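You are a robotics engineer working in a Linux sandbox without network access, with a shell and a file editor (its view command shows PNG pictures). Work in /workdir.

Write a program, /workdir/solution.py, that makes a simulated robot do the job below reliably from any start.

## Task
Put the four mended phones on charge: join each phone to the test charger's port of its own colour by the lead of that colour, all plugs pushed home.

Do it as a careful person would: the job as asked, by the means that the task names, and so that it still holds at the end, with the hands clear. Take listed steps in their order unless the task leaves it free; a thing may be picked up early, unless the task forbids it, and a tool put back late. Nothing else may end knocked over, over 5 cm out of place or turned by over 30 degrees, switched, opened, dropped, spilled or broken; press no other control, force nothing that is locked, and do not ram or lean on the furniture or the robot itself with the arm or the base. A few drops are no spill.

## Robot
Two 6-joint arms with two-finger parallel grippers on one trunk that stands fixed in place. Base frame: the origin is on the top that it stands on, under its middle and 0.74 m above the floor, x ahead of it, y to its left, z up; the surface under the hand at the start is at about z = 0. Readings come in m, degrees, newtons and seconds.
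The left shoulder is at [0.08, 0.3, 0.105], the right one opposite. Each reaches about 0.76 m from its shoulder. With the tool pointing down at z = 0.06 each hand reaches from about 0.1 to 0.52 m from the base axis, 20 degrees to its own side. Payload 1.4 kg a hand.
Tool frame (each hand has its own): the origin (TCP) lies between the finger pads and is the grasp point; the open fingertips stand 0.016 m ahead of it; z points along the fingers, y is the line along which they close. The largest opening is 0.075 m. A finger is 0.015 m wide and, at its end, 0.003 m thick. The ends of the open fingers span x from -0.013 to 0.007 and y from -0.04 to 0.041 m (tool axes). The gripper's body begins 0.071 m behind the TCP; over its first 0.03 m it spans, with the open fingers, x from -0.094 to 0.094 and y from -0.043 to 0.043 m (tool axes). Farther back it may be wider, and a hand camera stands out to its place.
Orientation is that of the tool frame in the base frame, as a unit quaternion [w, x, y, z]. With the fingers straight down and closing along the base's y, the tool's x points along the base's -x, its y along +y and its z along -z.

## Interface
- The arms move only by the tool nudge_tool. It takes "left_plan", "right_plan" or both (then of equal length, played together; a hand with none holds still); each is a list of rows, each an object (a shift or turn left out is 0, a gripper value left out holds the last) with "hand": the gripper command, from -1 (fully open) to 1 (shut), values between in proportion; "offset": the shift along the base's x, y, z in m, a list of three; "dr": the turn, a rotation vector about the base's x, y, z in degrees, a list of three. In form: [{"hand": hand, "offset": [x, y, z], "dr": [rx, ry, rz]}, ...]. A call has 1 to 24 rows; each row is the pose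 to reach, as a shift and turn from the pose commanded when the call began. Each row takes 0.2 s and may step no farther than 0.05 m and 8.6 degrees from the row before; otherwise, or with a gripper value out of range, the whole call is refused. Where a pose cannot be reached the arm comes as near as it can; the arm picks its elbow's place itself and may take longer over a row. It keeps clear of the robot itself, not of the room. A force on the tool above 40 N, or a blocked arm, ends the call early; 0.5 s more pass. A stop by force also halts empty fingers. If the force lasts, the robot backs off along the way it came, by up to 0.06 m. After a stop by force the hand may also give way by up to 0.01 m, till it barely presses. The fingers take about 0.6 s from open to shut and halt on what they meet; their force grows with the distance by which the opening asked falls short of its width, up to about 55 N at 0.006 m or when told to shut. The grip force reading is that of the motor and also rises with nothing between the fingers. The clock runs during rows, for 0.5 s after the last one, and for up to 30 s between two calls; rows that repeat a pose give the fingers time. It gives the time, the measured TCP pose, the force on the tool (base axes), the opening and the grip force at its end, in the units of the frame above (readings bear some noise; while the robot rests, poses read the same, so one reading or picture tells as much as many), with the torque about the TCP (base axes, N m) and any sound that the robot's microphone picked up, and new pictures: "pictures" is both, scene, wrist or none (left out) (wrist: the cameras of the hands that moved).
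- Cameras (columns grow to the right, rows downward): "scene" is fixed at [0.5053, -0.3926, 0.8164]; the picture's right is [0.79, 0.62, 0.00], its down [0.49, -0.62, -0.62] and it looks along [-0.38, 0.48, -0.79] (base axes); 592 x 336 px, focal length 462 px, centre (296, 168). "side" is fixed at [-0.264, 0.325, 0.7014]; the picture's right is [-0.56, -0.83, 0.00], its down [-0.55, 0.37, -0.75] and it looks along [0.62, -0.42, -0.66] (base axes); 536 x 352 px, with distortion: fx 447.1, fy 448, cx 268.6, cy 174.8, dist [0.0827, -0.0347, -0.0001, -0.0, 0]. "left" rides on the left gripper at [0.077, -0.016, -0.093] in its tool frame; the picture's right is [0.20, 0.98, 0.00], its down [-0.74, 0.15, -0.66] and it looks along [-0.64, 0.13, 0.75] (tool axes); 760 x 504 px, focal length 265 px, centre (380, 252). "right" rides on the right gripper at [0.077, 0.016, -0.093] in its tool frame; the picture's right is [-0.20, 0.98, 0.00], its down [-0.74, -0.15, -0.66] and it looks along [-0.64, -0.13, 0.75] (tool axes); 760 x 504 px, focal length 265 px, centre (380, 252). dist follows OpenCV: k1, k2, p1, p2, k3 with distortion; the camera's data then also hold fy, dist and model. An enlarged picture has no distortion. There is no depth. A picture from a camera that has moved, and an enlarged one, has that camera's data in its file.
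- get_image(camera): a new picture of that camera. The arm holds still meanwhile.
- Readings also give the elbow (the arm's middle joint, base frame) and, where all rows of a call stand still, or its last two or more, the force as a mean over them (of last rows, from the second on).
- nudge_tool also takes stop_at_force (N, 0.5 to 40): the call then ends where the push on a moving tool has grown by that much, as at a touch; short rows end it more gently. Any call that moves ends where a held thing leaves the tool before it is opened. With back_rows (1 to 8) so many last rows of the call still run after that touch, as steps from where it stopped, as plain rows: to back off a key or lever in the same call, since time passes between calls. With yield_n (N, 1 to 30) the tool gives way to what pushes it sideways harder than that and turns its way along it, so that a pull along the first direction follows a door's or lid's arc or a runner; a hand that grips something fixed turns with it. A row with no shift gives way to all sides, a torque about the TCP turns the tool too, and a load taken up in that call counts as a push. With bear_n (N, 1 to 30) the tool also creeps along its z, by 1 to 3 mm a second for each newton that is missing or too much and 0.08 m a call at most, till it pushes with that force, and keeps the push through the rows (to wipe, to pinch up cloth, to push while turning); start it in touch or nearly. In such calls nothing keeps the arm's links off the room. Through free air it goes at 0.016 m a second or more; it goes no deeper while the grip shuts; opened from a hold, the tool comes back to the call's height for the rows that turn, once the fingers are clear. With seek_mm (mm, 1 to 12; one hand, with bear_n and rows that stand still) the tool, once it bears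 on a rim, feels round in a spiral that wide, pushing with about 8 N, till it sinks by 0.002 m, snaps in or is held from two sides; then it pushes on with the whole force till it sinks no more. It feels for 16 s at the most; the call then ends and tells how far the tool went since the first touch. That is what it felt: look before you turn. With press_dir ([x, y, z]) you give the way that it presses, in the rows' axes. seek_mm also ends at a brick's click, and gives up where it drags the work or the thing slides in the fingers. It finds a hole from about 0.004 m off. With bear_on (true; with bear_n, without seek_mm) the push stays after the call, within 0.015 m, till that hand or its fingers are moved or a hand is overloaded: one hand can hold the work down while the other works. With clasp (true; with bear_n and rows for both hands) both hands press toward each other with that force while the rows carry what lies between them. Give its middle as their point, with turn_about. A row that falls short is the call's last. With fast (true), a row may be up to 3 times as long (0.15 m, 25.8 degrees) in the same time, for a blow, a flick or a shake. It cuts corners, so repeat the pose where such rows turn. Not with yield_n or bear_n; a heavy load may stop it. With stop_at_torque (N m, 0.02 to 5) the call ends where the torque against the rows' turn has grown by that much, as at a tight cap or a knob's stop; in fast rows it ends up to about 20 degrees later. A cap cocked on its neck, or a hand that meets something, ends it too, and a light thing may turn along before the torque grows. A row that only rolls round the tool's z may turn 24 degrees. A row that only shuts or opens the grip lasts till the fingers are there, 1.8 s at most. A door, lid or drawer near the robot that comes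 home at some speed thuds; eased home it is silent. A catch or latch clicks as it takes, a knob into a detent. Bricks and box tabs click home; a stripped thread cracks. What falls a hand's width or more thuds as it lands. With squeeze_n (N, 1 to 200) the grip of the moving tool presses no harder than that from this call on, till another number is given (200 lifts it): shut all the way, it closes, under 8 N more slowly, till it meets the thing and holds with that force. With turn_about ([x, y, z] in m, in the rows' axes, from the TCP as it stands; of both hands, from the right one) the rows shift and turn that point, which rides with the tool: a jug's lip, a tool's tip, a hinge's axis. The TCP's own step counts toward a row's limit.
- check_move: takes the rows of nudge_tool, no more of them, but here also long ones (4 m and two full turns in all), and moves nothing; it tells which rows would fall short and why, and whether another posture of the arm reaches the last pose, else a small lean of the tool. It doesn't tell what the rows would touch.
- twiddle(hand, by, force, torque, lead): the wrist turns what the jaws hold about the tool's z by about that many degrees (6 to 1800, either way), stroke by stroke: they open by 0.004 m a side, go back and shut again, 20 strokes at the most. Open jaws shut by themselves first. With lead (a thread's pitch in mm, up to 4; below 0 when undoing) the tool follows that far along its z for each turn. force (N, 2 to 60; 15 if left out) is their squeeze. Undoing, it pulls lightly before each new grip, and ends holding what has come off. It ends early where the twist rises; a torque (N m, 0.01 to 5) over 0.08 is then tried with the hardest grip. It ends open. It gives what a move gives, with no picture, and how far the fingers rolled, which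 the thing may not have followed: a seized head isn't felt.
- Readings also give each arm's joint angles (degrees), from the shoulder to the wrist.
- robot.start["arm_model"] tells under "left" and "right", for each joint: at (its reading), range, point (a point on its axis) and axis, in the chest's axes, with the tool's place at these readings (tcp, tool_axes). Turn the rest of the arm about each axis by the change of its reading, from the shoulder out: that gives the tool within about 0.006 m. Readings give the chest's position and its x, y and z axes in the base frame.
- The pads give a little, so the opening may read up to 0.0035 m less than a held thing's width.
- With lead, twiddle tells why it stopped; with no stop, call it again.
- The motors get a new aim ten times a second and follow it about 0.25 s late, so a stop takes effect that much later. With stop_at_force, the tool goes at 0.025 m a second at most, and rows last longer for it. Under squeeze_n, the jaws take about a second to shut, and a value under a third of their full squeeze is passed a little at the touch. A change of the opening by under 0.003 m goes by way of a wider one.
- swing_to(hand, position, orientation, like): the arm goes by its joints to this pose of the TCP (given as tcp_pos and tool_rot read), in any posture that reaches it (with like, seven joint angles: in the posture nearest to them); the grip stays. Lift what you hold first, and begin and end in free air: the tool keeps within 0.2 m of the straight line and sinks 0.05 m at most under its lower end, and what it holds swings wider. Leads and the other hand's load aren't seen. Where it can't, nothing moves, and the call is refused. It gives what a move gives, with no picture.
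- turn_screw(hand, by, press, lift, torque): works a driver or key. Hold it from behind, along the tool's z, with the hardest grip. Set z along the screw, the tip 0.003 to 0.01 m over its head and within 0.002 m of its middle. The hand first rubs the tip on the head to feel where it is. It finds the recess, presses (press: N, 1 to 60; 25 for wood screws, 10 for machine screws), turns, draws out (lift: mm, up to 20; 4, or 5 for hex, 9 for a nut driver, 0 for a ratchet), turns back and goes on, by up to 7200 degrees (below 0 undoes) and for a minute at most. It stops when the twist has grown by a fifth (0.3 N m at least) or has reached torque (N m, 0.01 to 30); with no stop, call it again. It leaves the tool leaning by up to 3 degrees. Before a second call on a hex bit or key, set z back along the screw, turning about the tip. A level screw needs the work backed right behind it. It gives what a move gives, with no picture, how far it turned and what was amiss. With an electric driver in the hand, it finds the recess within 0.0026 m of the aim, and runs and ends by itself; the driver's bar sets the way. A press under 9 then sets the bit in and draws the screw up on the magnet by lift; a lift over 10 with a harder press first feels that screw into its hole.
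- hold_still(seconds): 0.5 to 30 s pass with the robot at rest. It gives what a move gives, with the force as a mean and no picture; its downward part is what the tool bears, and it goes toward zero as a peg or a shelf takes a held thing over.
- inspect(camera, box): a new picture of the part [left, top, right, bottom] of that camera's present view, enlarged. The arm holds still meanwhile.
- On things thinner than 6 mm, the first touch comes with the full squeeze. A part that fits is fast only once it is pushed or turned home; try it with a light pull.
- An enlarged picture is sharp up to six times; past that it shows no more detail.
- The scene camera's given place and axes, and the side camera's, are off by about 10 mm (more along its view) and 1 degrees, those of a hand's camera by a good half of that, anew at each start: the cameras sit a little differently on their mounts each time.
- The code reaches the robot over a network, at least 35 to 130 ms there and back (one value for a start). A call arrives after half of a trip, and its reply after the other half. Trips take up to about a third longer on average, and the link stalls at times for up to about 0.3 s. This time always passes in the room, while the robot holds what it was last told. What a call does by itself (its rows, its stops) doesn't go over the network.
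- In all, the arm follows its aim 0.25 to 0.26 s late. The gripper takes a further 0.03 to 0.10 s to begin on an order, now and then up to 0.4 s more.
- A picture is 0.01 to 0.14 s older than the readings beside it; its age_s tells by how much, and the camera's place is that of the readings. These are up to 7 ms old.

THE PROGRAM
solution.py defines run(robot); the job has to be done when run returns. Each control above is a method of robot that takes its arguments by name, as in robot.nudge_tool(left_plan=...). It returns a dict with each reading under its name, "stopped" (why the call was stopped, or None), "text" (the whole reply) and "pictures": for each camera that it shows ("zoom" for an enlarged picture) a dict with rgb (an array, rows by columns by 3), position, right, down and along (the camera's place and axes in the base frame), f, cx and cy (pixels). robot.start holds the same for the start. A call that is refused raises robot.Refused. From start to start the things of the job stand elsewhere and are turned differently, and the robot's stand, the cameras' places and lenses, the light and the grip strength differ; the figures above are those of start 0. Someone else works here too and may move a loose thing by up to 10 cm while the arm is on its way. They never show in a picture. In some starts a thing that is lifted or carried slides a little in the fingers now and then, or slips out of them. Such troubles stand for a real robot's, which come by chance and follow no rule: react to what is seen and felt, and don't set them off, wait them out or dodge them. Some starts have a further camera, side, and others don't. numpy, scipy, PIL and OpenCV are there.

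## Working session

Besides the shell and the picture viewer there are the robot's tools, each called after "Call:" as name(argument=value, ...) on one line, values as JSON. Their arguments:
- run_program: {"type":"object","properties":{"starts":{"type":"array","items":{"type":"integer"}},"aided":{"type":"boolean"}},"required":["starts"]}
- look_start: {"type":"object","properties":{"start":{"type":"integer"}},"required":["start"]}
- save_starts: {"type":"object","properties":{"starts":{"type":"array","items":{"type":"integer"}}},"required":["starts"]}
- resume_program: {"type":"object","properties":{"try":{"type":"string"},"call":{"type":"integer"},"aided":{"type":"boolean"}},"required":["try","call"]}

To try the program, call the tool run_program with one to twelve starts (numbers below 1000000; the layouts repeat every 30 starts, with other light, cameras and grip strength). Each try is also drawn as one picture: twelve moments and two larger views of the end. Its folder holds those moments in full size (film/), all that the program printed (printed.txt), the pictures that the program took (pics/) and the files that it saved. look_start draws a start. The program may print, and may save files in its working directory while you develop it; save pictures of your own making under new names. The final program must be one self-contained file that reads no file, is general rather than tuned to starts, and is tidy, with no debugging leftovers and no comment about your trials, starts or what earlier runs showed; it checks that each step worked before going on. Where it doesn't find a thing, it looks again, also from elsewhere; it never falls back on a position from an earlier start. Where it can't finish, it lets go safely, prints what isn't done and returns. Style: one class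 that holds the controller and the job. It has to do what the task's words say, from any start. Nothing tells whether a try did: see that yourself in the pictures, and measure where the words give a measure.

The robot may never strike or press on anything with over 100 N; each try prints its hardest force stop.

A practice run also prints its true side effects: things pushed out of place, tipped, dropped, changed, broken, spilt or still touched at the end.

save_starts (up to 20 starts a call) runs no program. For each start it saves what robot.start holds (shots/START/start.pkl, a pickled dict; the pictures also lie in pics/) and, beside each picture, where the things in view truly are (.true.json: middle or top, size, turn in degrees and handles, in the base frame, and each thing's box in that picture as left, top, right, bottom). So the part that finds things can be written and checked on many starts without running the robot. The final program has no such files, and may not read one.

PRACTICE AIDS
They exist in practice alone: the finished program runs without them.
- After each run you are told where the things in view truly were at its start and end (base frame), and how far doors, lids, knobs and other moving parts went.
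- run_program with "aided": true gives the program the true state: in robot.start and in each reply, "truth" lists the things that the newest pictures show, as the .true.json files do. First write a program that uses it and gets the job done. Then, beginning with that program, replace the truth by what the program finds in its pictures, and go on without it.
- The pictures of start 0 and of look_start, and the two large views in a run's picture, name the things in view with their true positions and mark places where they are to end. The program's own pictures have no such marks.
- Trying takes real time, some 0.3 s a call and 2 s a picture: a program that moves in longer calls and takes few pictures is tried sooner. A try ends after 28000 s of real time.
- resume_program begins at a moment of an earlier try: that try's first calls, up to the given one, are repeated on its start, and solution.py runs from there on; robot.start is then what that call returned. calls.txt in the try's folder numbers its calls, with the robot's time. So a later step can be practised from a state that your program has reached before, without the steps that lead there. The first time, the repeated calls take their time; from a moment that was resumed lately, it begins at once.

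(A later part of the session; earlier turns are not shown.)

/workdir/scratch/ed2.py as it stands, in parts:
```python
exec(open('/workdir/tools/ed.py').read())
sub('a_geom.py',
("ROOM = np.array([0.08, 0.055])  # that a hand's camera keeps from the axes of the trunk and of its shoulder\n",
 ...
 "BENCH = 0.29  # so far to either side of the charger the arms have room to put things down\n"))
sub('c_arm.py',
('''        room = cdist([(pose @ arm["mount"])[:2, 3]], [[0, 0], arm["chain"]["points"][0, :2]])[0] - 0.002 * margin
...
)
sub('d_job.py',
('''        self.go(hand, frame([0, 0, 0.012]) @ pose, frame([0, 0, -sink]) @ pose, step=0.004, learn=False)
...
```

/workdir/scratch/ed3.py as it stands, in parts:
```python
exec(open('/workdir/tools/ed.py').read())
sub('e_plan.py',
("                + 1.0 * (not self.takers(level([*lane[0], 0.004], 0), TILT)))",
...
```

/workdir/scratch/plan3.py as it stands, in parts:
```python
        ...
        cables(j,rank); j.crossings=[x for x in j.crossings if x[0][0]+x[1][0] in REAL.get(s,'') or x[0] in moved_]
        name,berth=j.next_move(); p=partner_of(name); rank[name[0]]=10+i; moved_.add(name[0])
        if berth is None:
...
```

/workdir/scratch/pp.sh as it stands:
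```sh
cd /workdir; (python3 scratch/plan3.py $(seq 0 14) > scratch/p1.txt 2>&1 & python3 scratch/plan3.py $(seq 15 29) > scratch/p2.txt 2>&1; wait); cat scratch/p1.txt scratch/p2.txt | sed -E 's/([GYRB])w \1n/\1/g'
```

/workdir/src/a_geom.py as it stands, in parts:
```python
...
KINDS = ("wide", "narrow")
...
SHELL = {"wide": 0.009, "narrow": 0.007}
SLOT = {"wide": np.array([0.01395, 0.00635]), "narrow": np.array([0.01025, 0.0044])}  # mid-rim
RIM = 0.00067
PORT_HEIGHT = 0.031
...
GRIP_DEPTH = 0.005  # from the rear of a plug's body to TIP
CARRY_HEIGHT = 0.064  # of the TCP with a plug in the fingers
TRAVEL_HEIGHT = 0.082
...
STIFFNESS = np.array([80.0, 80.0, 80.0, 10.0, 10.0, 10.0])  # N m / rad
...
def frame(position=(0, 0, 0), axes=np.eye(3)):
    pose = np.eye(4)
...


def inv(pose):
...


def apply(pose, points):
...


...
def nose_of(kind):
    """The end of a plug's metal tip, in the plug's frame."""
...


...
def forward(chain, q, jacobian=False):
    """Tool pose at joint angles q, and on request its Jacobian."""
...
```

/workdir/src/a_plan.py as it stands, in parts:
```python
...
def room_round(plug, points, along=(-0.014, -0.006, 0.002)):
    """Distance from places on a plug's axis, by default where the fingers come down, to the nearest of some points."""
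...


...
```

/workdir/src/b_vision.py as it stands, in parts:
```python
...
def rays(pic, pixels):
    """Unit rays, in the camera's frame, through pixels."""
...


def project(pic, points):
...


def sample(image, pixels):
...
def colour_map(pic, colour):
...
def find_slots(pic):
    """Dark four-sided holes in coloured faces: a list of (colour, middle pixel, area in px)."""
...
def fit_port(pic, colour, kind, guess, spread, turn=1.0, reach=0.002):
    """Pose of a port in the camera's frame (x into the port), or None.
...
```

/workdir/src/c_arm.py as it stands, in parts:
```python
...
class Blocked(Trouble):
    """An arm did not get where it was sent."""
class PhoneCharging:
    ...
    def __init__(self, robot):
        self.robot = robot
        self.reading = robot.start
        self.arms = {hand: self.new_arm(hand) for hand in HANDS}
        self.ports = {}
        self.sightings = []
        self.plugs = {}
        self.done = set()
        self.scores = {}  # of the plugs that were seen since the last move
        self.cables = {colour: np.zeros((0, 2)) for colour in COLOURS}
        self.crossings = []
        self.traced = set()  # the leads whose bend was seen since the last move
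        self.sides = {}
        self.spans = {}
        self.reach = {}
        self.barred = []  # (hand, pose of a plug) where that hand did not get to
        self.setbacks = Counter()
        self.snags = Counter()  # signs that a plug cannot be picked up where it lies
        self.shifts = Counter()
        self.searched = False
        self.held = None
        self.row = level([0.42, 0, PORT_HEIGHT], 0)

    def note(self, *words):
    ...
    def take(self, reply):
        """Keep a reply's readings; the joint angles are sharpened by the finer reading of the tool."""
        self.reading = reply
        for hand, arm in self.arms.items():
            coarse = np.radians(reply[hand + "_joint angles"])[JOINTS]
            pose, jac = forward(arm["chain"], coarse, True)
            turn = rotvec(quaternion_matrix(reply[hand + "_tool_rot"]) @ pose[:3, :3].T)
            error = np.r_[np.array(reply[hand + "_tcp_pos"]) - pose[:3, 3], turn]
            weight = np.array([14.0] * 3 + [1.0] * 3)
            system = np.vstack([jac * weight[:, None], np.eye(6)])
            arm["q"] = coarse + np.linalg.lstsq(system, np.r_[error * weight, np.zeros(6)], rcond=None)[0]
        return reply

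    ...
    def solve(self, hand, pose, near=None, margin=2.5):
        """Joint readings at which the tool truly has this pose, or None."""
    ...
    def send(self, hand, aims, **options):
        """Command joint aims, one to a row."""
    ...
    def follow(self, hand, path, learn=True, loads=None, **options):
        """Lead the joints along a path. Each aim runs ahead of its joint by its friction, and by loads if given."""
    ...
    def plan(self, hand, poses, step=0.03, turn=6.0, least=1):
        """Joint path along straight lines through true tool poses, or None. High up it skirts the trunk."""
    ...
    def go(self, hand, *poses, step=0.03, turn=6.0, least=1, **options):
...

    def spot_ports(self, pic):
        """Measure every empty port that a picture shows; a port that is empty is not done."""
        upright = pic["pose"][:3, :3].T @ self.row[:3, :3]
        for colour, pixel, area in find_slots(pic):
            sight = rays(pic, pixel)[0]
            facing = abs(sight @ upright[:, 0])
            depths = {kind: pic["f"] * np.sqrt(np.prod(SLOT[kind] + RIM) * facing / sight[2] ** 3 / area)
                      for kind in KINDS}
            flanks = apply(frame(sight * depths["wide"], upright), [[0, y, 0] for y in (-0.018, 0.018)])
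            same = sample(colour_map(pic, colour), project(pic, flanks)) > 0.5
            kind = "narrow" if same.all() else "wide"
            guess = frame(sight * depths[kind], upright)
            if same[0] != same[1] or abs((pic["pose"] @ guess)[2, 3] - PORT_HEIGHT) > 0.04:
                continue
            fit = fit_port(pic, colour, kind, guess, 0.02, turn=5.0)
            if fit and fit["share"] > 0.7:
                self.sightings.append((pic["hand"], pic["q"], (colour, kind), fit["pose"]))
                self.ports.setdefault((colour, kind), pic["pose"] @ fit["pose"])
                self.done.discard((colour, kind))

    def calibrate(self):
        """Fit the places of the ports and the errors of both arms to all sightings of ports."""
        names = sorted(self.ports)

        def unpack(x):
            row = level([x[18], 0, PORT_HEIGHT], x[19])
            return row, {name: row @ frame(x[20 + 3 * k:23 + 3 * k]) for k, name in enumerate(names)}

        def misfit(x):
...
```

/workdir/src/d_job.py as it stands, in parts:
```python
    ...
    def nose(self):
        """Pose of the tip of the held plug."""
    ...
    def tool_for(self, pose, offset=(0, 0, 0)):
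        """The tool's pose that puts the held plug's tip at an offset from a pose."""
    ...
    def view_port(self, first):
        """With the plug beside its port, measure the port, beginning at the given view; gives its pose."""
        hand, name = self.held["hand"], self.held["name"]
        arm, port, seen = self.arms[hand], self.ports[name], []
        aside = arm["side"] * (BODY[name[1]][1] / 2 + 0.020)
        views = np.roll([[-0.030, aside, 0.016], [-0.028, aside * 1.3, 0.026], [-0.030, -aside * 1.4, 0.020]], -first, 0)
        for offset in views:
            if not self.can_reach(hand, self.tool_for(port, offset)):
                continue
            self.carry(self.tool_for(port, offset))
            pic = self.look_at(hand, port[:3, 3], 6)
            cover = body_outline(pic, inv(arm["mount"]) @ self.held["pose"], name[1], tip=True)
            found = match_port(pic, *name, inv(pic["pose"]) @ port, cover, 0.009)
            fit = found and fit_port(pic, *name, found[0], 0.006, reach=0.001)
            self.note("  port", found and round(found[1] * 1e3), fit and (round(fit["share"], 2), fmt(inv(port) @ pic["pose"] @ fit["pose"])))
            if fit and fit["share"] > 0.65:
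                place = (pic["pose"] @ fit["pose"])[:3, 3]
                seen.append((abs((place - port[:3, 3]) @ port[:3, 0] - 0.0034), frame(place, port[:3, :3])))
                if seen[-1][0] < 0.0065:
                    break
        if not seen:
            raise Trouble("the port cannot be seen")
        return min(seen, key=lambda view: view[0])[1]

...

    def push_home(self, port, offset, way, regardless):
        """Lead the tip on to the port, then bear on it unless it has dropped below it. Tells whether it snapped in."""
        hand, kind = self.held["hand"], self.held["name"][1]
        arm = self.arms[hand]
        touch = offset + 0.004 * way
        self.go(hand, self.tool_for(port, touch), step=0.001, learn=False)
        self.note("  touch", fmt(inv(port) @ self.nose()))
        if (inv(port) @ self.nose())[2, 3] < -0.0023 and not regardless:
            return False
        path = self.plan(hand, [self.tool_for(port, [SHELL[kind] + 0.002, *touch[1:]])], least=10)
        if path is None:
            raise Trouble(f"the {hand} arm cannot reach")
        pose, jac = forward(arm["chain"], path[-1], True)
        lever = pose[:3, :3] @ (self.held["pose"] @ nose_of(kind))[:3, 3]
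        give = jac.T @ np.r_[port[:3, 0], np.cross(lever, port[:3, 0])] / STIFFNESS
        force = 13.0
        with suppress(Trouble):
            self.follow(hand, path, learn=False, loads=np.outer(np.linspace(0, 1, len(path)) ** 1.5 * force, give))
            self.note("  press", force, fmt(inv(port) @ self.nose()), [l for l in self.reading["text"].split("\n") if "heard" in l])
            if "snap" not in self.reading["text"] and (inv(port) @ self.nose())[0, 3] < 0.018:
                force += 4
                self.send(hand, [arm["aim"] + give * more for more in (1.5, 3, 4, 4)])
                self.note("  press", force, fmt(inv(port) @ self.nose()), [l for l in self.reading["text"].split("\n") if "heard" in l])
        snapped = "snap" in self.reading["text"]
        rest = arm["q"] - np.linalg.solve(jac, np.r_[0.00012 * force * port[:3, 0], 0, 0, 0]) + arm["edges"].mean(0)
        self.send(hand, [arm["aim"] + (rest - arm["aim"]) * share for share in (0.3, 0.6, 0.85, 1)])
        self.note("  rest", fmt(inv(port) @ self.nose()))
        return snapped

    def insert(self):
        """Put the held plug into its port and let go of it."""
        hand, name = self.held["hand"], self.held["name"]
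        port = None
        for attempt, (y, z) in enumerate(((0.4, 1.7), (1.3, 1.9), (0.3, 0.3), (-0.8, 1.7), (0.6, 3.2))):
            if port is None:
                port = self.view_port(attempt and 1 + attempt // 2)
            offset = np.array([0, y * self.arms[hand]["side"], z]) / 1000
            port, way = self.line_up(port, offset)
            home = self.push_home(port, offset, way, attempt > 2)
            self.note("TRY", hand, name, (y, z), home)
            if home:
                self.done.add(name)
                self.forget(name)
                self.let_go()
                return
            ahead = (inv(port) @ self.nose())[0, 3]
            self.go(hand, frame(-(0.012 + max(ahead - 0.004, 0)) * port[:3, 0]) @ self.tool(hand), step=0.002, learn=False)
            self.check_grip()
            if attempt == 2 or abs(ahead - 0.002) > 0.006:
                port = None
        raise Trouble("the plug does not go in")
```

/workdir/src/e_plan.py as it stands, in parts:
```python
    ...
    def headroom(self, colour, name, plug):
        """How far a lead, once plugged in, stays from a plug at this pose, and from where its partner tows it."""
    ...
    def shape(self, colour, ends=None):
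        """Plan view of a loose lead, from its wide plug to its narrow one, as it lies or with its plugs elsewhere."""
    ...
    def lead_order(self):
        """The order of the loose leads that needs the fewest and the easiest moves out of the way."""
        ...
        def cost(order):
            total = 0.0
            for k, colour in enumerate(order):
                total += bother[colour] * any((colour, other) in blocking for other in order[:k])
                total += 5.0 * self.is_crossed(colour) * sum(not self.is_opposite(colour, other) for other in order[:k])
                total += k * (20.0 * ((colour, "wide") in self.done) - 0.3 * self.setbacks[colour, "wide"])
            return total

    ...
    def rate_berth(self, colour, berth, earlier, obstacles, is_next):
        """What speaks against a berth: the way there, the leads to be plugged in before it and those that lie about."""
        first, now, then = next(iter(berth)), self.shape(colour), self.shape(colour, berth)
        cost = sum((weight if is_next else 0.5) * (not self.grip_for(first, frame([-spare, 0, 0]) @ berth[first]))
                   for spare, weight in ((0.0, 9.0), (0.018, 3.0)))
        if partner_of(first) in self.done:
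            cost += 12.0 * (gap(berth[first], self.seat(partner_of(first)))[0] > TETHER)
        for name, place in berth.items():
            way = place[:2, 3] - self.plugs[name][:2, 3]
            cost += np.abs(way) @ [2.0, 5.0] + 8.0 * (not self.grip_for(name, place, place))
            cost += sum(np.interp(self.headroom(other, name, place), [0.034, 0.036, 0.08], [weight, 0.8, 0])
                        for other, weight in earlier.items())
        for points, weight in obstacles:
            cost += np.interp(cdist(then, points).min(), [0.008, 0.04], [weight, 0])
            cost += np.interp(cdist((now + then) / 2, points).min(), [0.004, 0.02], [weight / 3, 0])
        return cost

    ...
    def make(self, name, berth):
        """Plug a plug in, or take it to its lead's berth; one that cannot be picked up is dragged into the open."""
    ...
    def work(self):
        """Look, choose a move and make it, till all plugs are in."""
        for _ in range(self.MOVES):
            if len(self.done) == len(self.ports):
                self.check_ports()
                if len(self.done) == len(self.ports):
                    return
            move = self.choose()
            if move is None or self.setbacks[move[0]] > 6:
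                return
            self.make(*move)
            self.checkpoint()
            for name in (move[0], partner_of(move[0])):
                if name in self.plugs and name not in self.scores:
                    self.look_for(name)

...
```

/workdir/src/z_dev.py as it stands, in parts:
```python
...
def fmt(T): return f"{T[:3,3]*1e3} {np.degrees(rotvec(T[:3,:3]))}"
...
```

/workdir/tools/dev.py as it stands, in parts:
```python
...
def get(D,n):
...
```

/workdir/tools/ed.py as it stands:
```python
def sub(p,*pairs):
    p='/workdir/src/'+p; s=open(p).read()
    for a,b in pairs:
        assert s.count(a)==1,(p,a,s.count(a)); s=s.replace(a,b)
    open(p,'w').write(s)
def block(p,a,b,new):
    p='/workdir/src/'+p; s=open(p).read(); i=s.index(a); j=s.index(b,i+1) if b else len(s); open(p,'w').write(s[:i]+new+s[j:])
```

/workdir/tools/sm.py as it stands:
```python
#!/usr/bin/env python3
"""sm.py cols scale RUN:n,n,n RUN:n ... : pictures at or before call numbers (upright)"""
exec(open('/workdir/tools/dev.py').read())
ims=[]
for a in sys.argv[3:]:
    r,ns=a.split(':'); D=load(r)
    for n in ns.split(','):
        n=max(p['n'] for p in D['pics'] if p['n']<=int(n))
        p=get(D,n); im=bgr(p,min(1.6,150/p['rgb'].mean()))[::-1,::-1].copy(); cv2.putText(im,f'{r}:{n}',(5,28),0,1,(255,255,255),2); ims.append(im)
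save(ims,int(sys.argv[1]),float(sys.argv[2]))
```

View /workdir/scratch/a.png

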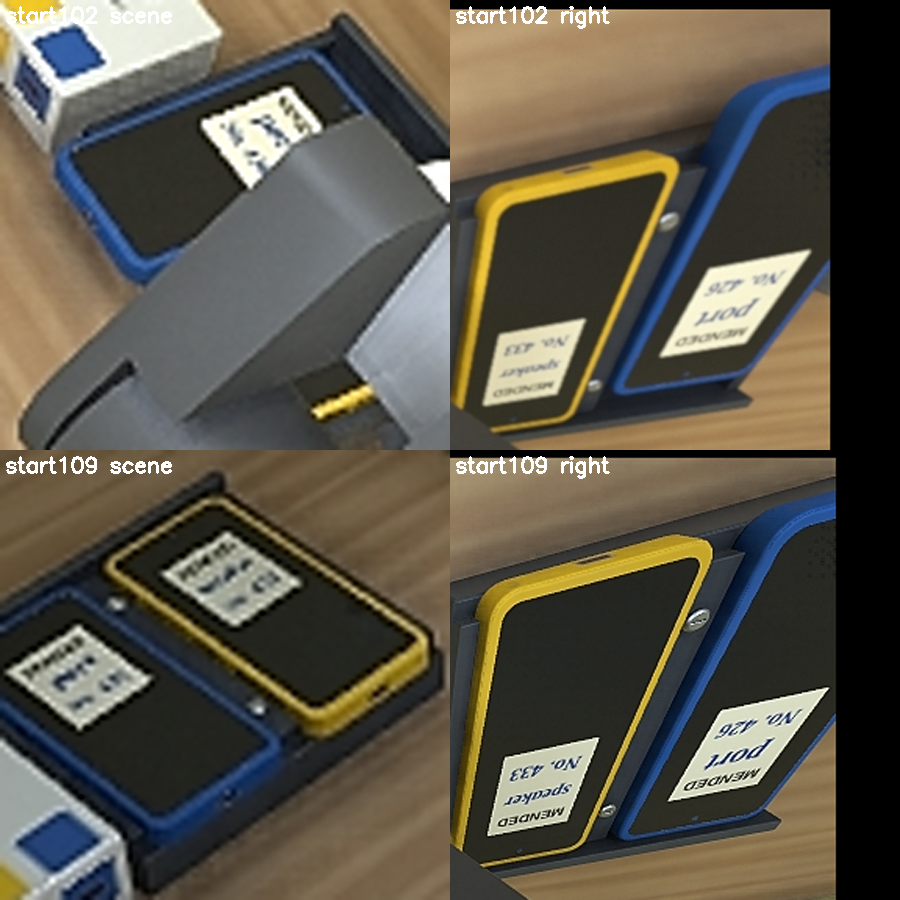

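```bash
cd /workdir && cat > scratch/ed4.py <<'E'
exec(open('/workdir/tools/ed.py').read())
block('c_arm.py','    def spot_ports(self, pic):','    def calibrate(self):','''    def ports_in(self, pic):
        """The empty ports that a picture shows: {name: pose in the camera's frame}."""
        upright, ports = pic["pose"][:3, :3].T @ self.row[:3, :3], {}
        for colour, pixel, area in find_slots(pic):
            sight = rays(pic, pixel)[0]
            facing = abs(sight @ upright[:, 0])
            depths = {kind: pic["f"] * np.sqrt(np.prod(SLOT[kind] + RIM) * facing / sight[2] ** 3 / area)
                      for kind in KINDS}
            flanks = apply(frame(sight * depths["wide"], upright), [[0, y, 0] for y in (-0.018, 0.018)])
            same = sample(colour_map(pic, colour), project(pic, flanks)) > 0.5
            kind = "narrow" if same.all() else "wide"
            guess = frame(sight * depths[kind], upright)
            if same[0] != same[1] or abs((pic["pose"] @ guess)[2, 3] - PORT_HEIGHT) > 0.04:
                continue
            fit = fit_port(pic, colour, kind, guess, 0.02, turn=5.0)
            if fit and fit["share"] > 0.7:
                ports[colour, kind] = fit["pose"]
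        return ports

    def spot_ports(self, pic):
        """Note the ports that a picture shows; a port that is empty is not done."""
        for name, pose in self.ports_in(pic).items():
            self.sightings.append((pic["hand"], pic["q"], name, pose))
            self.ports.setdefault(name, pic["pose"] @ pose)
            self.done.discard(name)

''')
sub('c_arm.py',
('        self.reading = reply\n','        self.reading = reply\n        self.snapped |= "snap" in reply["text"]\n'),
('        self.held = None\n','        self.held = None\n        self.snapped = False\n'))
sub('d_job.py',
('''            if fit and fit["share"] > 0.65:
                place = (pic["pose"] @ fit["pose"])[:3, 3]
''','''            pose = fit["pose"] if fit and fit["share"] > 0.65 else self.ports_in(pic).get(name)
            if pose is not None:
                place = (pic["pose"] @ pose)[:3, 3]
'''))
block('d_job.py','    def push_home(self','    def insert(self):','''    def push_home(self, port, offset, way, regardless):
        """Lead the tip on to the port and, unless it has dropped below it, bear on it till it snaps in.

        A phone that stands forward of its stop slides back first; the push follows it.
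        """
        hand, kind = self.held["hand"], self.held["name"][1]
        arm, touch, end = self.arms[hand], offset + 0.004 * way, SHELL[kind] + 0.002
        self.go(hand, self.tool_for(port, touch), step=0.001, learn=False)
        self.note("  touch", fmt(inv(port) @ self.nose()))
        if (inv(port) @ self.nose())[2, 3] < -0.0023 and not regardless:
            return
        path = self.plan(hand, [self.tool_for(port, [end, *touch[1:]])], least=10)
        if path is None:
            raise Blocked(f"the {hand} arm cannot reach")
        pose, jac = forward(arm["chain"], path[-1], True)
        lever = pose[:3, :3] @ (self.held["pose"] @ nose_of(kind))[:3, 3]
        per_newton = jac.T @ np.r_[port[:3, 0], np.cross(lever, port[:3, 0])] / STIFFNESS
        per_metre = np.linalg.solve(jac, np.r_[port[:3, 0], 0, 0, 0])
        force = PUSH
        with suppress(Trouble):
            self.follow(hand, path, learn=False, loads=np.outer(np.linspace(0, 1, len(path)) ** 1.5 * force, per_newton))
            self.note("  press", force, fmt(inv(port) @ self.nose()), [l for l in self.reading["text"].split("\\n") if "heard" in l])
            for harder in (4.0, 0.0):
                slide = np.clip((inv(port) @ self.nose())[0, 3] - end - 0.003, 0, 0.014) * (kind == "narrow")
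                if self.snapped or not (harder or slide > 0.003):
                    break
                force, end = force + harder, end + slide
                more = harder * per_newton + slide * per_metre
                self.send(hand, [arm["aim"] + more * share for share in (0.2, 0.4, 0.6, 0.8, 1, 1)])
                self.note("  press", force, fmt(inv(port) @ self.nose()), [l for l in self.reading["text"].split("\\n") if "heard" in l])
        rest = arm["q"] - 0.00012 * force * per_metre + arm["edges"].mean(0)
        self.send(hand, [arm["aim"] + (rest - arm["aim"]) * share for share in (0.3, 0.6, 0.85, 1)])
        self.note("  rest", fmt(inv(port) @ self.nose()))

''')
sub('d_job.py',
('''        port = None
        for attempt, (y, z)''','''        port, self.snapped = None, False
        for attempt, (y, z)'''),
('''            home = self.push_home(port, offset, way, attempt > 2)
            self.note("TRY", hand, name, (y, z), home)
            if home:
''','''            self.push_home(port, offset, way, attempt > 2)
            self.note("TRY", hand, name, (y, z), self.snapped)
            if self.snapped:
'''))
sub('a_geom.py',("CARRY_HEIGHT = 0.064","PUSH = 13.0  # N, enough to snap a plug in\nCARRY_HEIGHT = 0.064"))
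E
python3 scratch/ed4.py; grep -h HEARD runs/0[23]*/log.txt | awk '{$1="";print}' | sort | uniq -c; awk -F'[|\\]]' '$2>=193 && $2<=215' runs/032_start90/log.txt | grep -v -E "sees|crossings" | cut -c1-170;  awk -F'[|\\]]' '$2>=125 && $2<=150' runs/032_start92/log.txt | grep -v -E "sees|crossings" | cut -c1-170; python3 tools/sm.py 3 0.6 032_start90:196,198,208 032_start92:128,131,137
```

```text
    212  HEARD heard: snap
[378|193] PLAN ('green', 'blue') ['blue'] ['blue']
[378|193]   costs [(np.float64(8.8), ('blue', 'wide'))]
[378|193] MOVE left0 ('blue', 'wide') [215.57 -38.08   4.05] [ 0.  0. -0.] -> [172.17 204.31   4.  ] [0.   0.   1.54]
[381|195]   close 0.89 (np.float64(0.75), '[214.8  -41.2   11.79] [ 4.12 -1.47 -1.81]') 0.75
[381|195]   fork yellow 0
[381|195]   fork red 0
[384|196]   hover [1.68 0.03 1.62]
[386|197]   landed [-0.97  1.    6.98]
[386|198]   close 0.88 (np.float64(0.76), '[214.11 -42.02  10.9 ] [-0.89 -2.35 -2.27]') 0.76 0.37
[386|198]   fork yellow 0
[386|198]   fork red 0
[386|198]   down [-0.12  1.66  8.  ] [-0.21  1.79 -7.91] [ 0.27  1.04 -0.56]
[386|198] TROUBLE the fingers do not get round the plug
[386|198] MARK m8 198
[391|201] PLAN ('green', 'blue') ['blue'] ['blue']
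[391|201]   costs [(np.float64(9.8), ('blue', 'wide'))]
[395|203] PLAN ('green', 'blue') ['blue'] ['blue']
[395|203]   costs [(np.float64(9.8), ('blue', 'wide'))]
[395|203] MOVE left0 ('blue', 'wide') [218.23 -37.84   4.05] [ 0.  0. -0.] -> [172.17 204.31   4.  ] [0.   0.   1.54]
[398|205]   close 0.9 (np.float64(0.81), '[215.1  -41.24  11.63] [ 4.1  -1.54 -1.39]') 0.81
[398|205]   fork yellow 0
[398|205]   fork red 0
[401|206]   hover [ 1.23 -0.8   1.6 ]
[403|207]   landed [ 0.78 -1.12  6.7 ]
[403|208]   close 0.88 (np.float64(0.81), '[214.42 -41.62  10.98] [-1.33 -2.23 -2.44]') 0.81 0.39
[403|208]   fork yellow 0
[403|208]   fork red 0
[403|208]   down [ 1.78 -0.93  7.36] [-1.96 -0.72 -7.31] [ 0.36  0.59 -1.11]
[403|208] TROUBLE the fingers do not get round the plug
[403|208] MARK m9 208
[409|211] PLAN ('green', 'blue') ['blue'] ['blue']
[409|211]   costs [(np.float64(10.8), ('blue', 'wide'))]
[412|213] PLAN ('green', 'blue') ['blue'] ['blue']
[412|213]   costs [(np.float64(10.8), ('blue', 'wide'))]
[412|213] MOVE leftT ('blue', 'wide') [218.39 -37.59   4.05] [ 0.  0. -0.] -> [218.39  22.41   4.05] [ 0.  0. -0.] [173. -37.   4.] [ 0.    0.   -0.73] 0
[419|215]   hover [ 0.09  0.69 -2.  ]
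[244|125] PLAN ('green', 'blue', 'yellow', 'red') ['yellow'] ['yellow']
[244|125]   costs [(np.float64(6.0), ('yellow', 'wide'))]
[244|125] MOVE right25 ('yellow', 'wide') [232.92 -37.68   4.05] [ 0.  0. -9.] -> [223.29  -8.63   4.  ] [0.   0.   1.77]
[253|128]   close 0.79 (np.float64(0.63), '[229.69 -30.51  16.27] [-0.28 -4.11 -3.05]') 0.63
[256|129]   hover [1.44 0.33 2.08]
[258|130]   landed [ 1.13 -0.61 -3.98]
[258|131]   close 0.81 (np.float64(0.67), '[237.02 -30.34  12.02] [ 0.09 -7.57 -2.43]') 0.61 0.67
[258|131]   down [-6.22 -0.9   1.48] [ 3.98 -0.93 -3.68] [0.13 3.24 0.82]
[262|132]   hover [ 0.15 -0.19 -0.31]
[264|133]   landed [-0.21 -0.26 -1.66]
[264|134]   close 0.8 (np.float64(0.69), '[245.11 -30.86   9.8 ] [ -3.42 -12.55  -0.81]') 0.67 0.69
[264|134]   down [-8.28  0.42  2.94] [ 4.69  0.61 -5.69] [1.12 4.92 1.71]
[267|135]   hover [-0.43 -0.87 -1.82]
[269|136]   landed [ 1.27 -0.47  4.3 ]
[269|137]   close 0.79 (np.float64(0.72), '[236.37 -27.94  13.14] [-4.68 -7.   -2.22]') 0.48 0.48 0.56 0.72
[269|137]   down [10.67 -3.24 -0.87] [-7.43 -3.38  4.92] [-0.77 -5.74 -1.61]
[269|137] TROUBLE the fingers do not get round the plug
[269|137] MARK m6 137
[276|140] PLAN ('green', 'blue', 'yellow', 'red') ['yellow'] ['yellow']
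[276|140]   costs [(np.float64(6.8), ('yellow', 'wide'))]
[280|142] PLAN ('green', 'blue', 'yellow', 'red') ['yellow'] ['yellow']
[280|142]   costs [(np.float64(6.7), ('yellow', 'wide'))]
[280|142] MOVE right25 ('yellow', 'wide') [234.35 -38.29   4.05] [0. 0. 0.] -> [223.29  -8.63   4.  ] [0.   0.   1.77]
[285|144]   close 0.78 (np.float64(0.62), '[229.64 -33.49  16.25] [-0.41 -4.03 -2.72]') 0.62
[288|145]   hover [ 0.55  0.31 -0.69]
[290|146]   landed [ 0.12  0.73 -4.24]
[290|147]   close 0.8 (np.float64(0.71), '[236.61 -33.88  11.76] [-0.19 -7.04 -1.84]') 0.62 0.71
[290|147]   down [-6.98  1.05  1.44] [ 4.77  1.07 -3.98] [0.32 2.97 0.91]
[293|148]   hover [ 0.11 -0.41 -3.26]
[295|149]   landed [ 0.25  0.76 -2.72]
[295|150]   close 0.78 (np.float64(0.66), '[236.51 -32.93  12.47] [-0.18 -6.49 -2.11]') 0.66 0.65
[295|150]   down [-0.   -0.21 -3.5 ] [ 1.66 -0.23  3.13] [-0.12 -0.54 -0.16]
```

View /workdir/scratch/a.png

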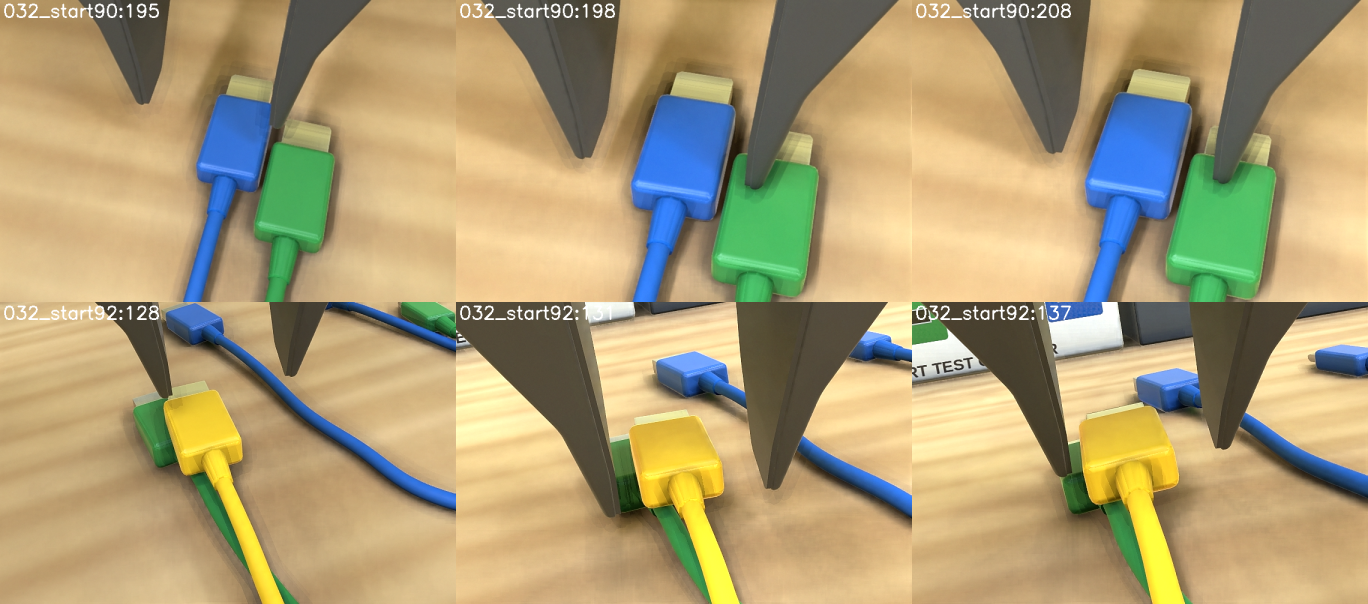

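```bash
cd /workdir && for s in 92 90 100; do echo == $s; grep -E "PLAN|costs|MOVE" runs/032_start$s/log.txt | sed -E "s/np.float64//g; s/'//g" | cut -c1-150 | uniq -f1 | head -24; done; SC=750 python3 tools/ov.py 3 1 032_start92:44,60,78,125 032_start90:44,62,77,95,193
```

```text
== 92
[61|42] PLAN (green, blue, yellow, red) [yellow, red] []
[65|44] MOVE left25 (red, wide) [373.27 187.58   4.05] [ 0.  0. 18.] -> [287.   107.85   4.  ] [ 0.  0. 18.]
[91|57] PLAN (yellow, red, green, blue) [green, blue] [green]
[91|57]   costs [((7.9), (green, wide))]
[104|60] PLAN (yellow, red, green, blue) [green, blue] [green]
[104|60]   costs [((7.9), (green, wide))]
[104|60] MOVE right25 (green, wide) [393.4  -30.95   4.05] [ 0.  0. 18.] -> [243.83 -26.     4.  ] [0.   0.   1.77]
[131|73] PLAN (green, blue, yellow, red) [yellow, red] [yellow]
[131|73]   costs [((5.2), (yellow, wide))]
[135|75] PLAN (green, blue, yellow, red) [yellow, red] [yellow]
[135|75]   costs [((4.9), (yellow, narrow))]
[143|78] PLAN (green, blue, yellow, red) [yellow, red] [yellow]
[143|78]   costs [((5.2), (yellow, wide))]
[143|78] MOVE right25 (yellow, wide) [322.35  44.15   4.05] [  0.   0. -27.] -> [223.84 -26.62   4.  ] [0.   0.   1.77]
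[173|92] PLAN (green, blue, yellow, red) [yellow, red] [yellow]
[173|92]   costs [((9.8), (yellow, narrow))]
[177|94] PLAN (green, blue, yellow, red) [yellow, red] [yellow]
[177|94]   costs [((9.8), (yellow, narrow))]
[177|94] MOVE left25 (yellow, narrow) [273.46 108.16   3.5 ] [ 0.  0. 18.] -> [221.62  45.34   4.  ] [0.   0.   1.77]
[208|108] PLAN (green, blue, yellow, red) [yellow, red] [yellow, red]
[208|108]   costs [((5.3), (yellow, wide)), ((0.4), (red, narrow))]
[214|110] PLAN (green, blue, yellow, red) [yellow, red] [yellow, red]
[214|110]   costs [((5.6), (yellow, wide)), ((0.4), (red, narrow))]
[214|110] MOVE left12 (red, narrow) [312.16 214.12   3.5 ] [0. 0. 9.] -> [237.73 171.9    4.  ] [0.   0.   1.77]
== 90
[60|42] PLAN (yellow, red, green, blue) [green, blue] [blue]
[60|42]   costs [((3.9), (blue, narrow))]
[69|44] PLAN (yellow, red, green, blue) [green, blue] [blue]
[69|44]   costs [((3.8), (blue, narrow))]
[69|44] MOVE right0 (blue, narrow) [258.57 -80.89   3.5 ] [  0.   0. -18.] -> [ 181.37 -137.56    4.  ] [0.   0.   1.54]
[98|58] PLAN (yellow, red, green, blue) [green] [green]
[98|58]   costs [((3.5), (green, wide))]
[102|60] PLAN (yellow, red, green, blue) [green] [green]
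[102|60]   costs [((3.5), (green, wide))]
[105|62] PLAN (yellow, red, green, blue) [green] [green]
[105|62]   costs [((3.1), (green, wide))]
[105|62] MOVE right25 (green, wide) [368.12 -56.1    4.05] [0. 0. 0.] -> [199.43 -65.05   4.  ] [0.   0.   1.54]
[131|75] PLAN (yellow, red, green, blue) [green] [green]
[131|75]   costs [((3.0), (green, narrow))]
[135|77] PLAN (yellow, red, green, blue) [green] [green]
[135|77]   costs [((3.0), (green, narrow))]
[135|77] MOVE right12 (green, narrow) [248.08 -78.88   3.5 ] [ 0.  0. 36.] -> [ 201.36 -137.03    4.  ] [0.   0.   1.54]
[162|90] PLAN (yellow, red, green, blue) [] []
[162|90]   costs []
[169|93] PLAN (yellow, red, green, blue) [] []
[169|93]   costs []
[172|95] PLAN (yellow, red, green, blue) [] []
[172|95]   costs []
[172|95] MOVE left25 (yellow, wide) [255.05  73.21   4.05] [  0.   0. -27.] -> False
== 100
[60|42] PLAN (yellow, red, green, blue) [green, blue, yellow] [blue, yellow]
[60|42]   costs [((0.4), (blue, wide)), ((0.5), (yellow, narrow))]
[72|45] PLAN (yellow, red, green, blue) [green, blue, yellow] [blue]
[72|45]   costs [((0.4), (blue, wide))]
[72|45] MOVE right12 (blue, wide) [ 358.89 -157.12    4.05] [  0.   0. -18.] -> [ 225.   -151.54    4.  ] [ 0.    0.   -0.92]
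[101|58] PLAN (yellow, red, green, blue) [green, yellow] []
[108|62] MOVE right25 (yellow, wide) [371.57  -1.05   4.05] [0. 0. 0.] -> [266.64 -48.78   4.  ] [0. 0. 0.]
[133|75] PLAN (yellow, red, green, blue) [green] [green]
[133|75]   costs [((3.8), (green, narrow))]
[137|77] PLAN (yellow, red, green, blue) [green] [green]
[137|77]   costs [((3.8), (green, narrow))]
[137|77] MOVE right12 (green, narrow) [ 296.32 -103.58    3.5 ] [  0.   0. -27.] -> [ 224.14 -205.53    4.  ] [ 0.    0.   -0.92]
[162|90] PLAN (yellow, red, green, blue) [green] [green]
[162|90]   costs [((11.6), (green, wide))]
[166|92] PLAN (yellow, red, green, blue) [green] [green]
[166|92]   costs [((6.5), (green, wide))]
[166|92] MOVE right12 (green, wide) [286.58 -54.39   4.05] [0. 0. 9.] -> [ 205.29 -133.22    4.  ] [ 0.    0.   -0.92]
[192|105] PLAN (yellow, red, green, blue) [] []
[192|105]   costs []
[195|107] PLAN (yellow, red, green, blue) [] []
[195|107]   costs []
[202|110] PLAN (yellow, red, green, blue) [] []
[202|110]   costs []
[205|112] PLAN (yellow, red, green, blue) [] []
```

View /workdir/scratch/a.png

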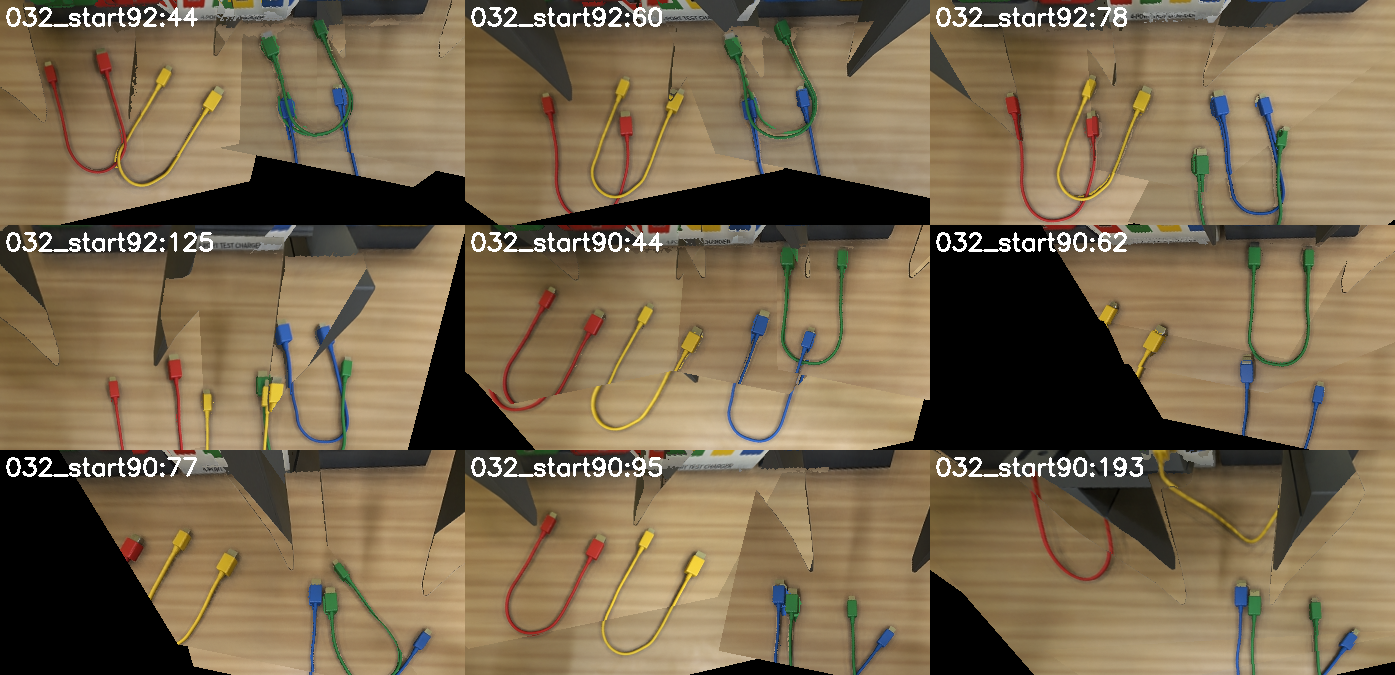

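```bash
cd /workdir && cat > scratch/ed5.py <<'E'
exec(open('/workdir/tools/ed.py').read())
sub('e_plan.py',
("            total = 0.0\n            for k, colour in enumerate(order):",
 "            total = 2.0 * (self.goal in order[1:])\n            for k, colour in enumerate(order):"),
("""            cost += sum(np.interp(self.headroom(other, name, place), [0.034, 0.036, 0.08], [weight, 0.8, 0])
                        for other, weight in earlier.items())
""","""            cost += sum(np.interp(self.headroom(other, name, place), [0.034, 0.036, 0.08], [weight, 0.8, 0])
                        for other, weight in earlier.items())
            cost += np.interp(room_round(place, neighbours, (-0.025, 0, 0.025)), [0.024, 0.036], [4.0, 0])
"""),
("""        first, now, then = next(iter(berth)), self.shape(colour), self.shape(colour, berth)
""","""        first, now, then = next(iter(berth)), self.shape(colour), self.shape(colour, berth)
        neighbours = np.reshape([plug[:2, 3] for name, plug in self.plugs.items() if name[0] != colour], (-1, 2))
"""),
("""            self.make(*move)
""","""            self.goal = self.lead_order()[0]
            self.make(*move)
"""))
sub('c_arm.py',('        self.searched = False\n','        self.searched = False\n        self.goal = None  # the lead that the last move made way for\n'))
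E
python3 scratch/ed5.py; sed -i 's/        name,berth=j.next_move(); /        name,berth=j.next_move(); j.goal=j.lead_order()[0]; /' scratch/plan3.py; bash scratch/pp.sh
```

```text
0 10 ['b/g'] bw(-79,114>0,195) gw(-121,25>-126,195) Y R G B 3s
1 10 [] gw(-32,42>-18,195) bw(-214,61>-162,195 t12) Y R G B 4s
2 12 ['g/b'] yn(96,80>108,195) rw(174,58>180,195 t12) Gw gn(-119,-22>-18,75) Gn B Y rw(180,195>144,195 t12) R 5s
3 11 ['y/g'] rw(171,57>162,195 t12) yw(29,52>18,215) G B Y rn(234,195>198,195 t12) R 7s
4 11 ['r/y'] bn(-209,148>-216,195 t12) gw(-13,60>-18,195) rw(139,146>173,75) Y R G B 6s
5 10 [] yw(64,82>18,195) rw(134,24>126,195) G B Y R 4s
6 9 [] yw(90,21>108,195) G B Y R 4s
7 10 [] bw(-148,94>-144,195) gw(-15,78>-18,195) Y R G B 6s
8 10 [] bn(-195,154>-216,215 t12) gw(-38,64>-36,195) Y R G B 4s
9 12 [] bn(-132,57>-288,195 t0) gw(-40,101>-36,195) Yw yn(122,-1>126,110) Yn R G bw(-216,195>-162,195 t12) B 5s
10 10 [] bw(-169,56>-162,195 t12) gw(-61,93>-36,215) Y R G B 4s
11 10 [] gw(-18,87>-18,195) bw(-208,61>-162,195 t12) Y R G B 4s
12 11 [] bn(-244,101>-252,195 t0) gn(-89,94>-90,195 t12) Y rw(162,111>162,75 t12) R G B 6s
13 11 [] yw(91,26>108,215) G B yw(108,215>-162,195 t12) yn(-90,195>-54,195 t12) Y R 5s
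14 10 [] bn(-225,130>-234,195 t0) gw(-6,93>0,195 t12) Y R G B 4s
15 11 [] bw(-206,58>-198,195) gw(-80,67>-72,195) Yw yn(72,-20>36,110) Yn R G B 3s
16 10 [] gw(-13,83>-0,195) Yw yn(122,-2>126,110) Yn R G B 3s
17 11 ['r/y'] gw(-47,65>-18,195) bw(-167,69>-180,195) rn(229,103>288,75 t12) Y R G B 6s
18 10 [] bn(-215,140>-216,195 t12) gw(-34,68>-36,195) Y R G B 5s
19 12 [] bn(-208,104>-234,195 t0) gn(-92,79>-90,195 t12) Yw yn(118,16>90,75) Yn rw(154,133>144,110 t12) R G B 7s
20 10 ['y/g'] rn(207,60>216,195 t12) yn(19,124>90,215) G B Y R 4s
21 10 ['g/y'] gw(-18,92>-36,215) bw(-204,40>-162,195 t12) Y R G B 5s
22 11 [] yw(32,99>36,195) rw(146,69>162,195 t12) G B Y rn(234,195>198,195 t12) R 6s
23 10 [] rn(220,47>216,195 t12) yn(62,99>90,215) G B Y R 4s
24 9 [] yw(11,39>-0,195) G B Y R 3s
25 11 [] rn(210,98>216,195 t0) yw(43,35>36,195) G B Y rw(144,195>108,195 t12) R 5s
26 9 ['g/y'] gn(-88,97>-108,215) Y R G B 4s
27 10 ['r/y', 'g/b'] rw(68,103>105,195) yw(33,78>-18,195) G B Y R 3s
28 11 [] yw(66,61>54,195) rw(215,44>216,195 t12) G B Y rw(216,195>144,195 t12) R 5s
29 10 [] bw(-133,105>-144,195) gw(-25,42>-36,215) Y R G B 4s
```

```bash
cd /workdir && grep -H TROUBLE runs/02[6-9]*/log.txt runs/03*/log.txt | sed -E 's/.*TROUBLE //' | sort | uniq -c; grep -H -E "not where it was|slipped|not in the fingers" runs/02[6-9]*/log.txt runs/03*/log.txt | cut -c1-120; python3 - <<'E'
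import glob,re,numpy as np
v=[]
for f in glob.glob('/workdir/runs/03*_start*/log.txt')+glob.glob('/workdir/runs/02[79]*_start*/log.txt'):
    for l in open(f):
        m=re.search(r"held \(np.float64\(([\d.]+)\), np.float64\(([\d.]+)\), '([^']*)",l)
        if m: v.append((float(m.group(2)),float(m.group(1)),f.split('/')[-2],l.split()[0],m.group(3)))
v.sort(reverse=True); print(len(v),np.percentile([x[0] for x in v],[50,75,90,97]))
for x in v[:12]: print(x)
E
```

```text
      1 the cable cannot be got at
      6 the cable is not in the fingers
     21 the fingers do not get round the plug
      3 the left arm cannot reach
     13 the left arm did not get through its move
      2 the plug does not go in
      1 the plug has slipped in the fingers
      8 the plug is not where it was
      8 the port cannot be seen
      2 the right arm cannot reach
      6 the right arm did not get through its move
runs/026_start27/log.txt:[757|369] TROUBLE the plug is not where it was
runs/026_start27/log.txt:[780|379] TROUBLE the plug is not where it was
runs/026_start3/log.txt:[581|304] TROUBLE the plug has slipped in the fingers
runs/026_start4/log.txt:[783|395] TROUBLE the plug is not where it was
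runs/026_start4/log.txt:[800|403] TROUBLE the plug is not where it was
runs/026_start4/log.txt:[821|413] TROUBLE the plug is not where it was
runs/027_start49/log.txt:[582|313] TROUBLE the plug is not where it was
runs/027_start49/log.txt:[590|317] TROUBLE the plug is not where it was
runs/027_start49/log.txt:[602|323] TROUBLE the plug is not where it was
runs/029_start65/log.txt:[248|129] TROUBLE the cable is not in the fingers
runs/029_start71/log.txt:[467|226] TROUBLE the cable is not in the fingers
runs/029_start74/log.txt:[255|131] TROUBLE the cable is not in the fingers
runs/029_start75/log.txt:[155|81] TROUBLE the cable is not in the fingers
runs/029_start75/log.txt:[251|130] TROUBLE the cable is not in the fingers
runs/029_start75/log.txt:[445|221] TROUBLE the cable is not in the fingers
344 [0.4   0.9   1.6   2.171]
(3.0, 0.26, '027_start42', '[606|311]', '[1.22 0.06 2.7 ] [-0.04 -0.52  0.01]')
(2.9, 0.25, '027_start50', '[337|183]', '[ 1.34 -0.06  2.54] [-0.01  0.41  0.  ]')
(2.6, 0.29, '027_start32', '[478|250]', '[-3.58 -0.02 -0.83] [-0.06 -0.28  0.04]')
(2.6, 0.23, '027_start34', '[412|222]', '[1.68 0.02 2.04] [-0.05 -3.94  0.02]')
(2.5, 0.29, '029_start65', '[335|171]', '[ 1.64 -0.03  1.95] [-0.04 -2.63  0.03]')
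(2.4, 0.24, '027_start30', '[417|220]', '[1.2  0.02 2.05] [ 0.   -1.26  0.  ]')
(2.4, 0.22, '032_start100', '[402|204]', '[1.23 0.05 2.11] [ 0.01 -1.03 -0.  ]')
(2.4, 0.2, '027_start30', '[519|271]', '[ 0.07 -0.08  2.71] [ 0.04 -3.54 -0.01]')
(2.2, 0.27, '027_start57', '[340|178]', '[ 0.32 -0.06  2.36] [ 0.01  0.   -0.02]')
(2.2, 0.26, '030_start64', '[456|219]', '[0.92 0.05 2.02] [ 0.02 -0.25 -0.  ]')
(2.2, 0.26, '027_start43', '[328|179]', '[1.33 0.04 1.8 ] [ 0.03 -1.25 -0.02]')
(2.1, 0.32, '027_start42', '[458|245]', '[-0.17 -0.07  2.33] [ 0.11 -1.84 -0.04]')
```

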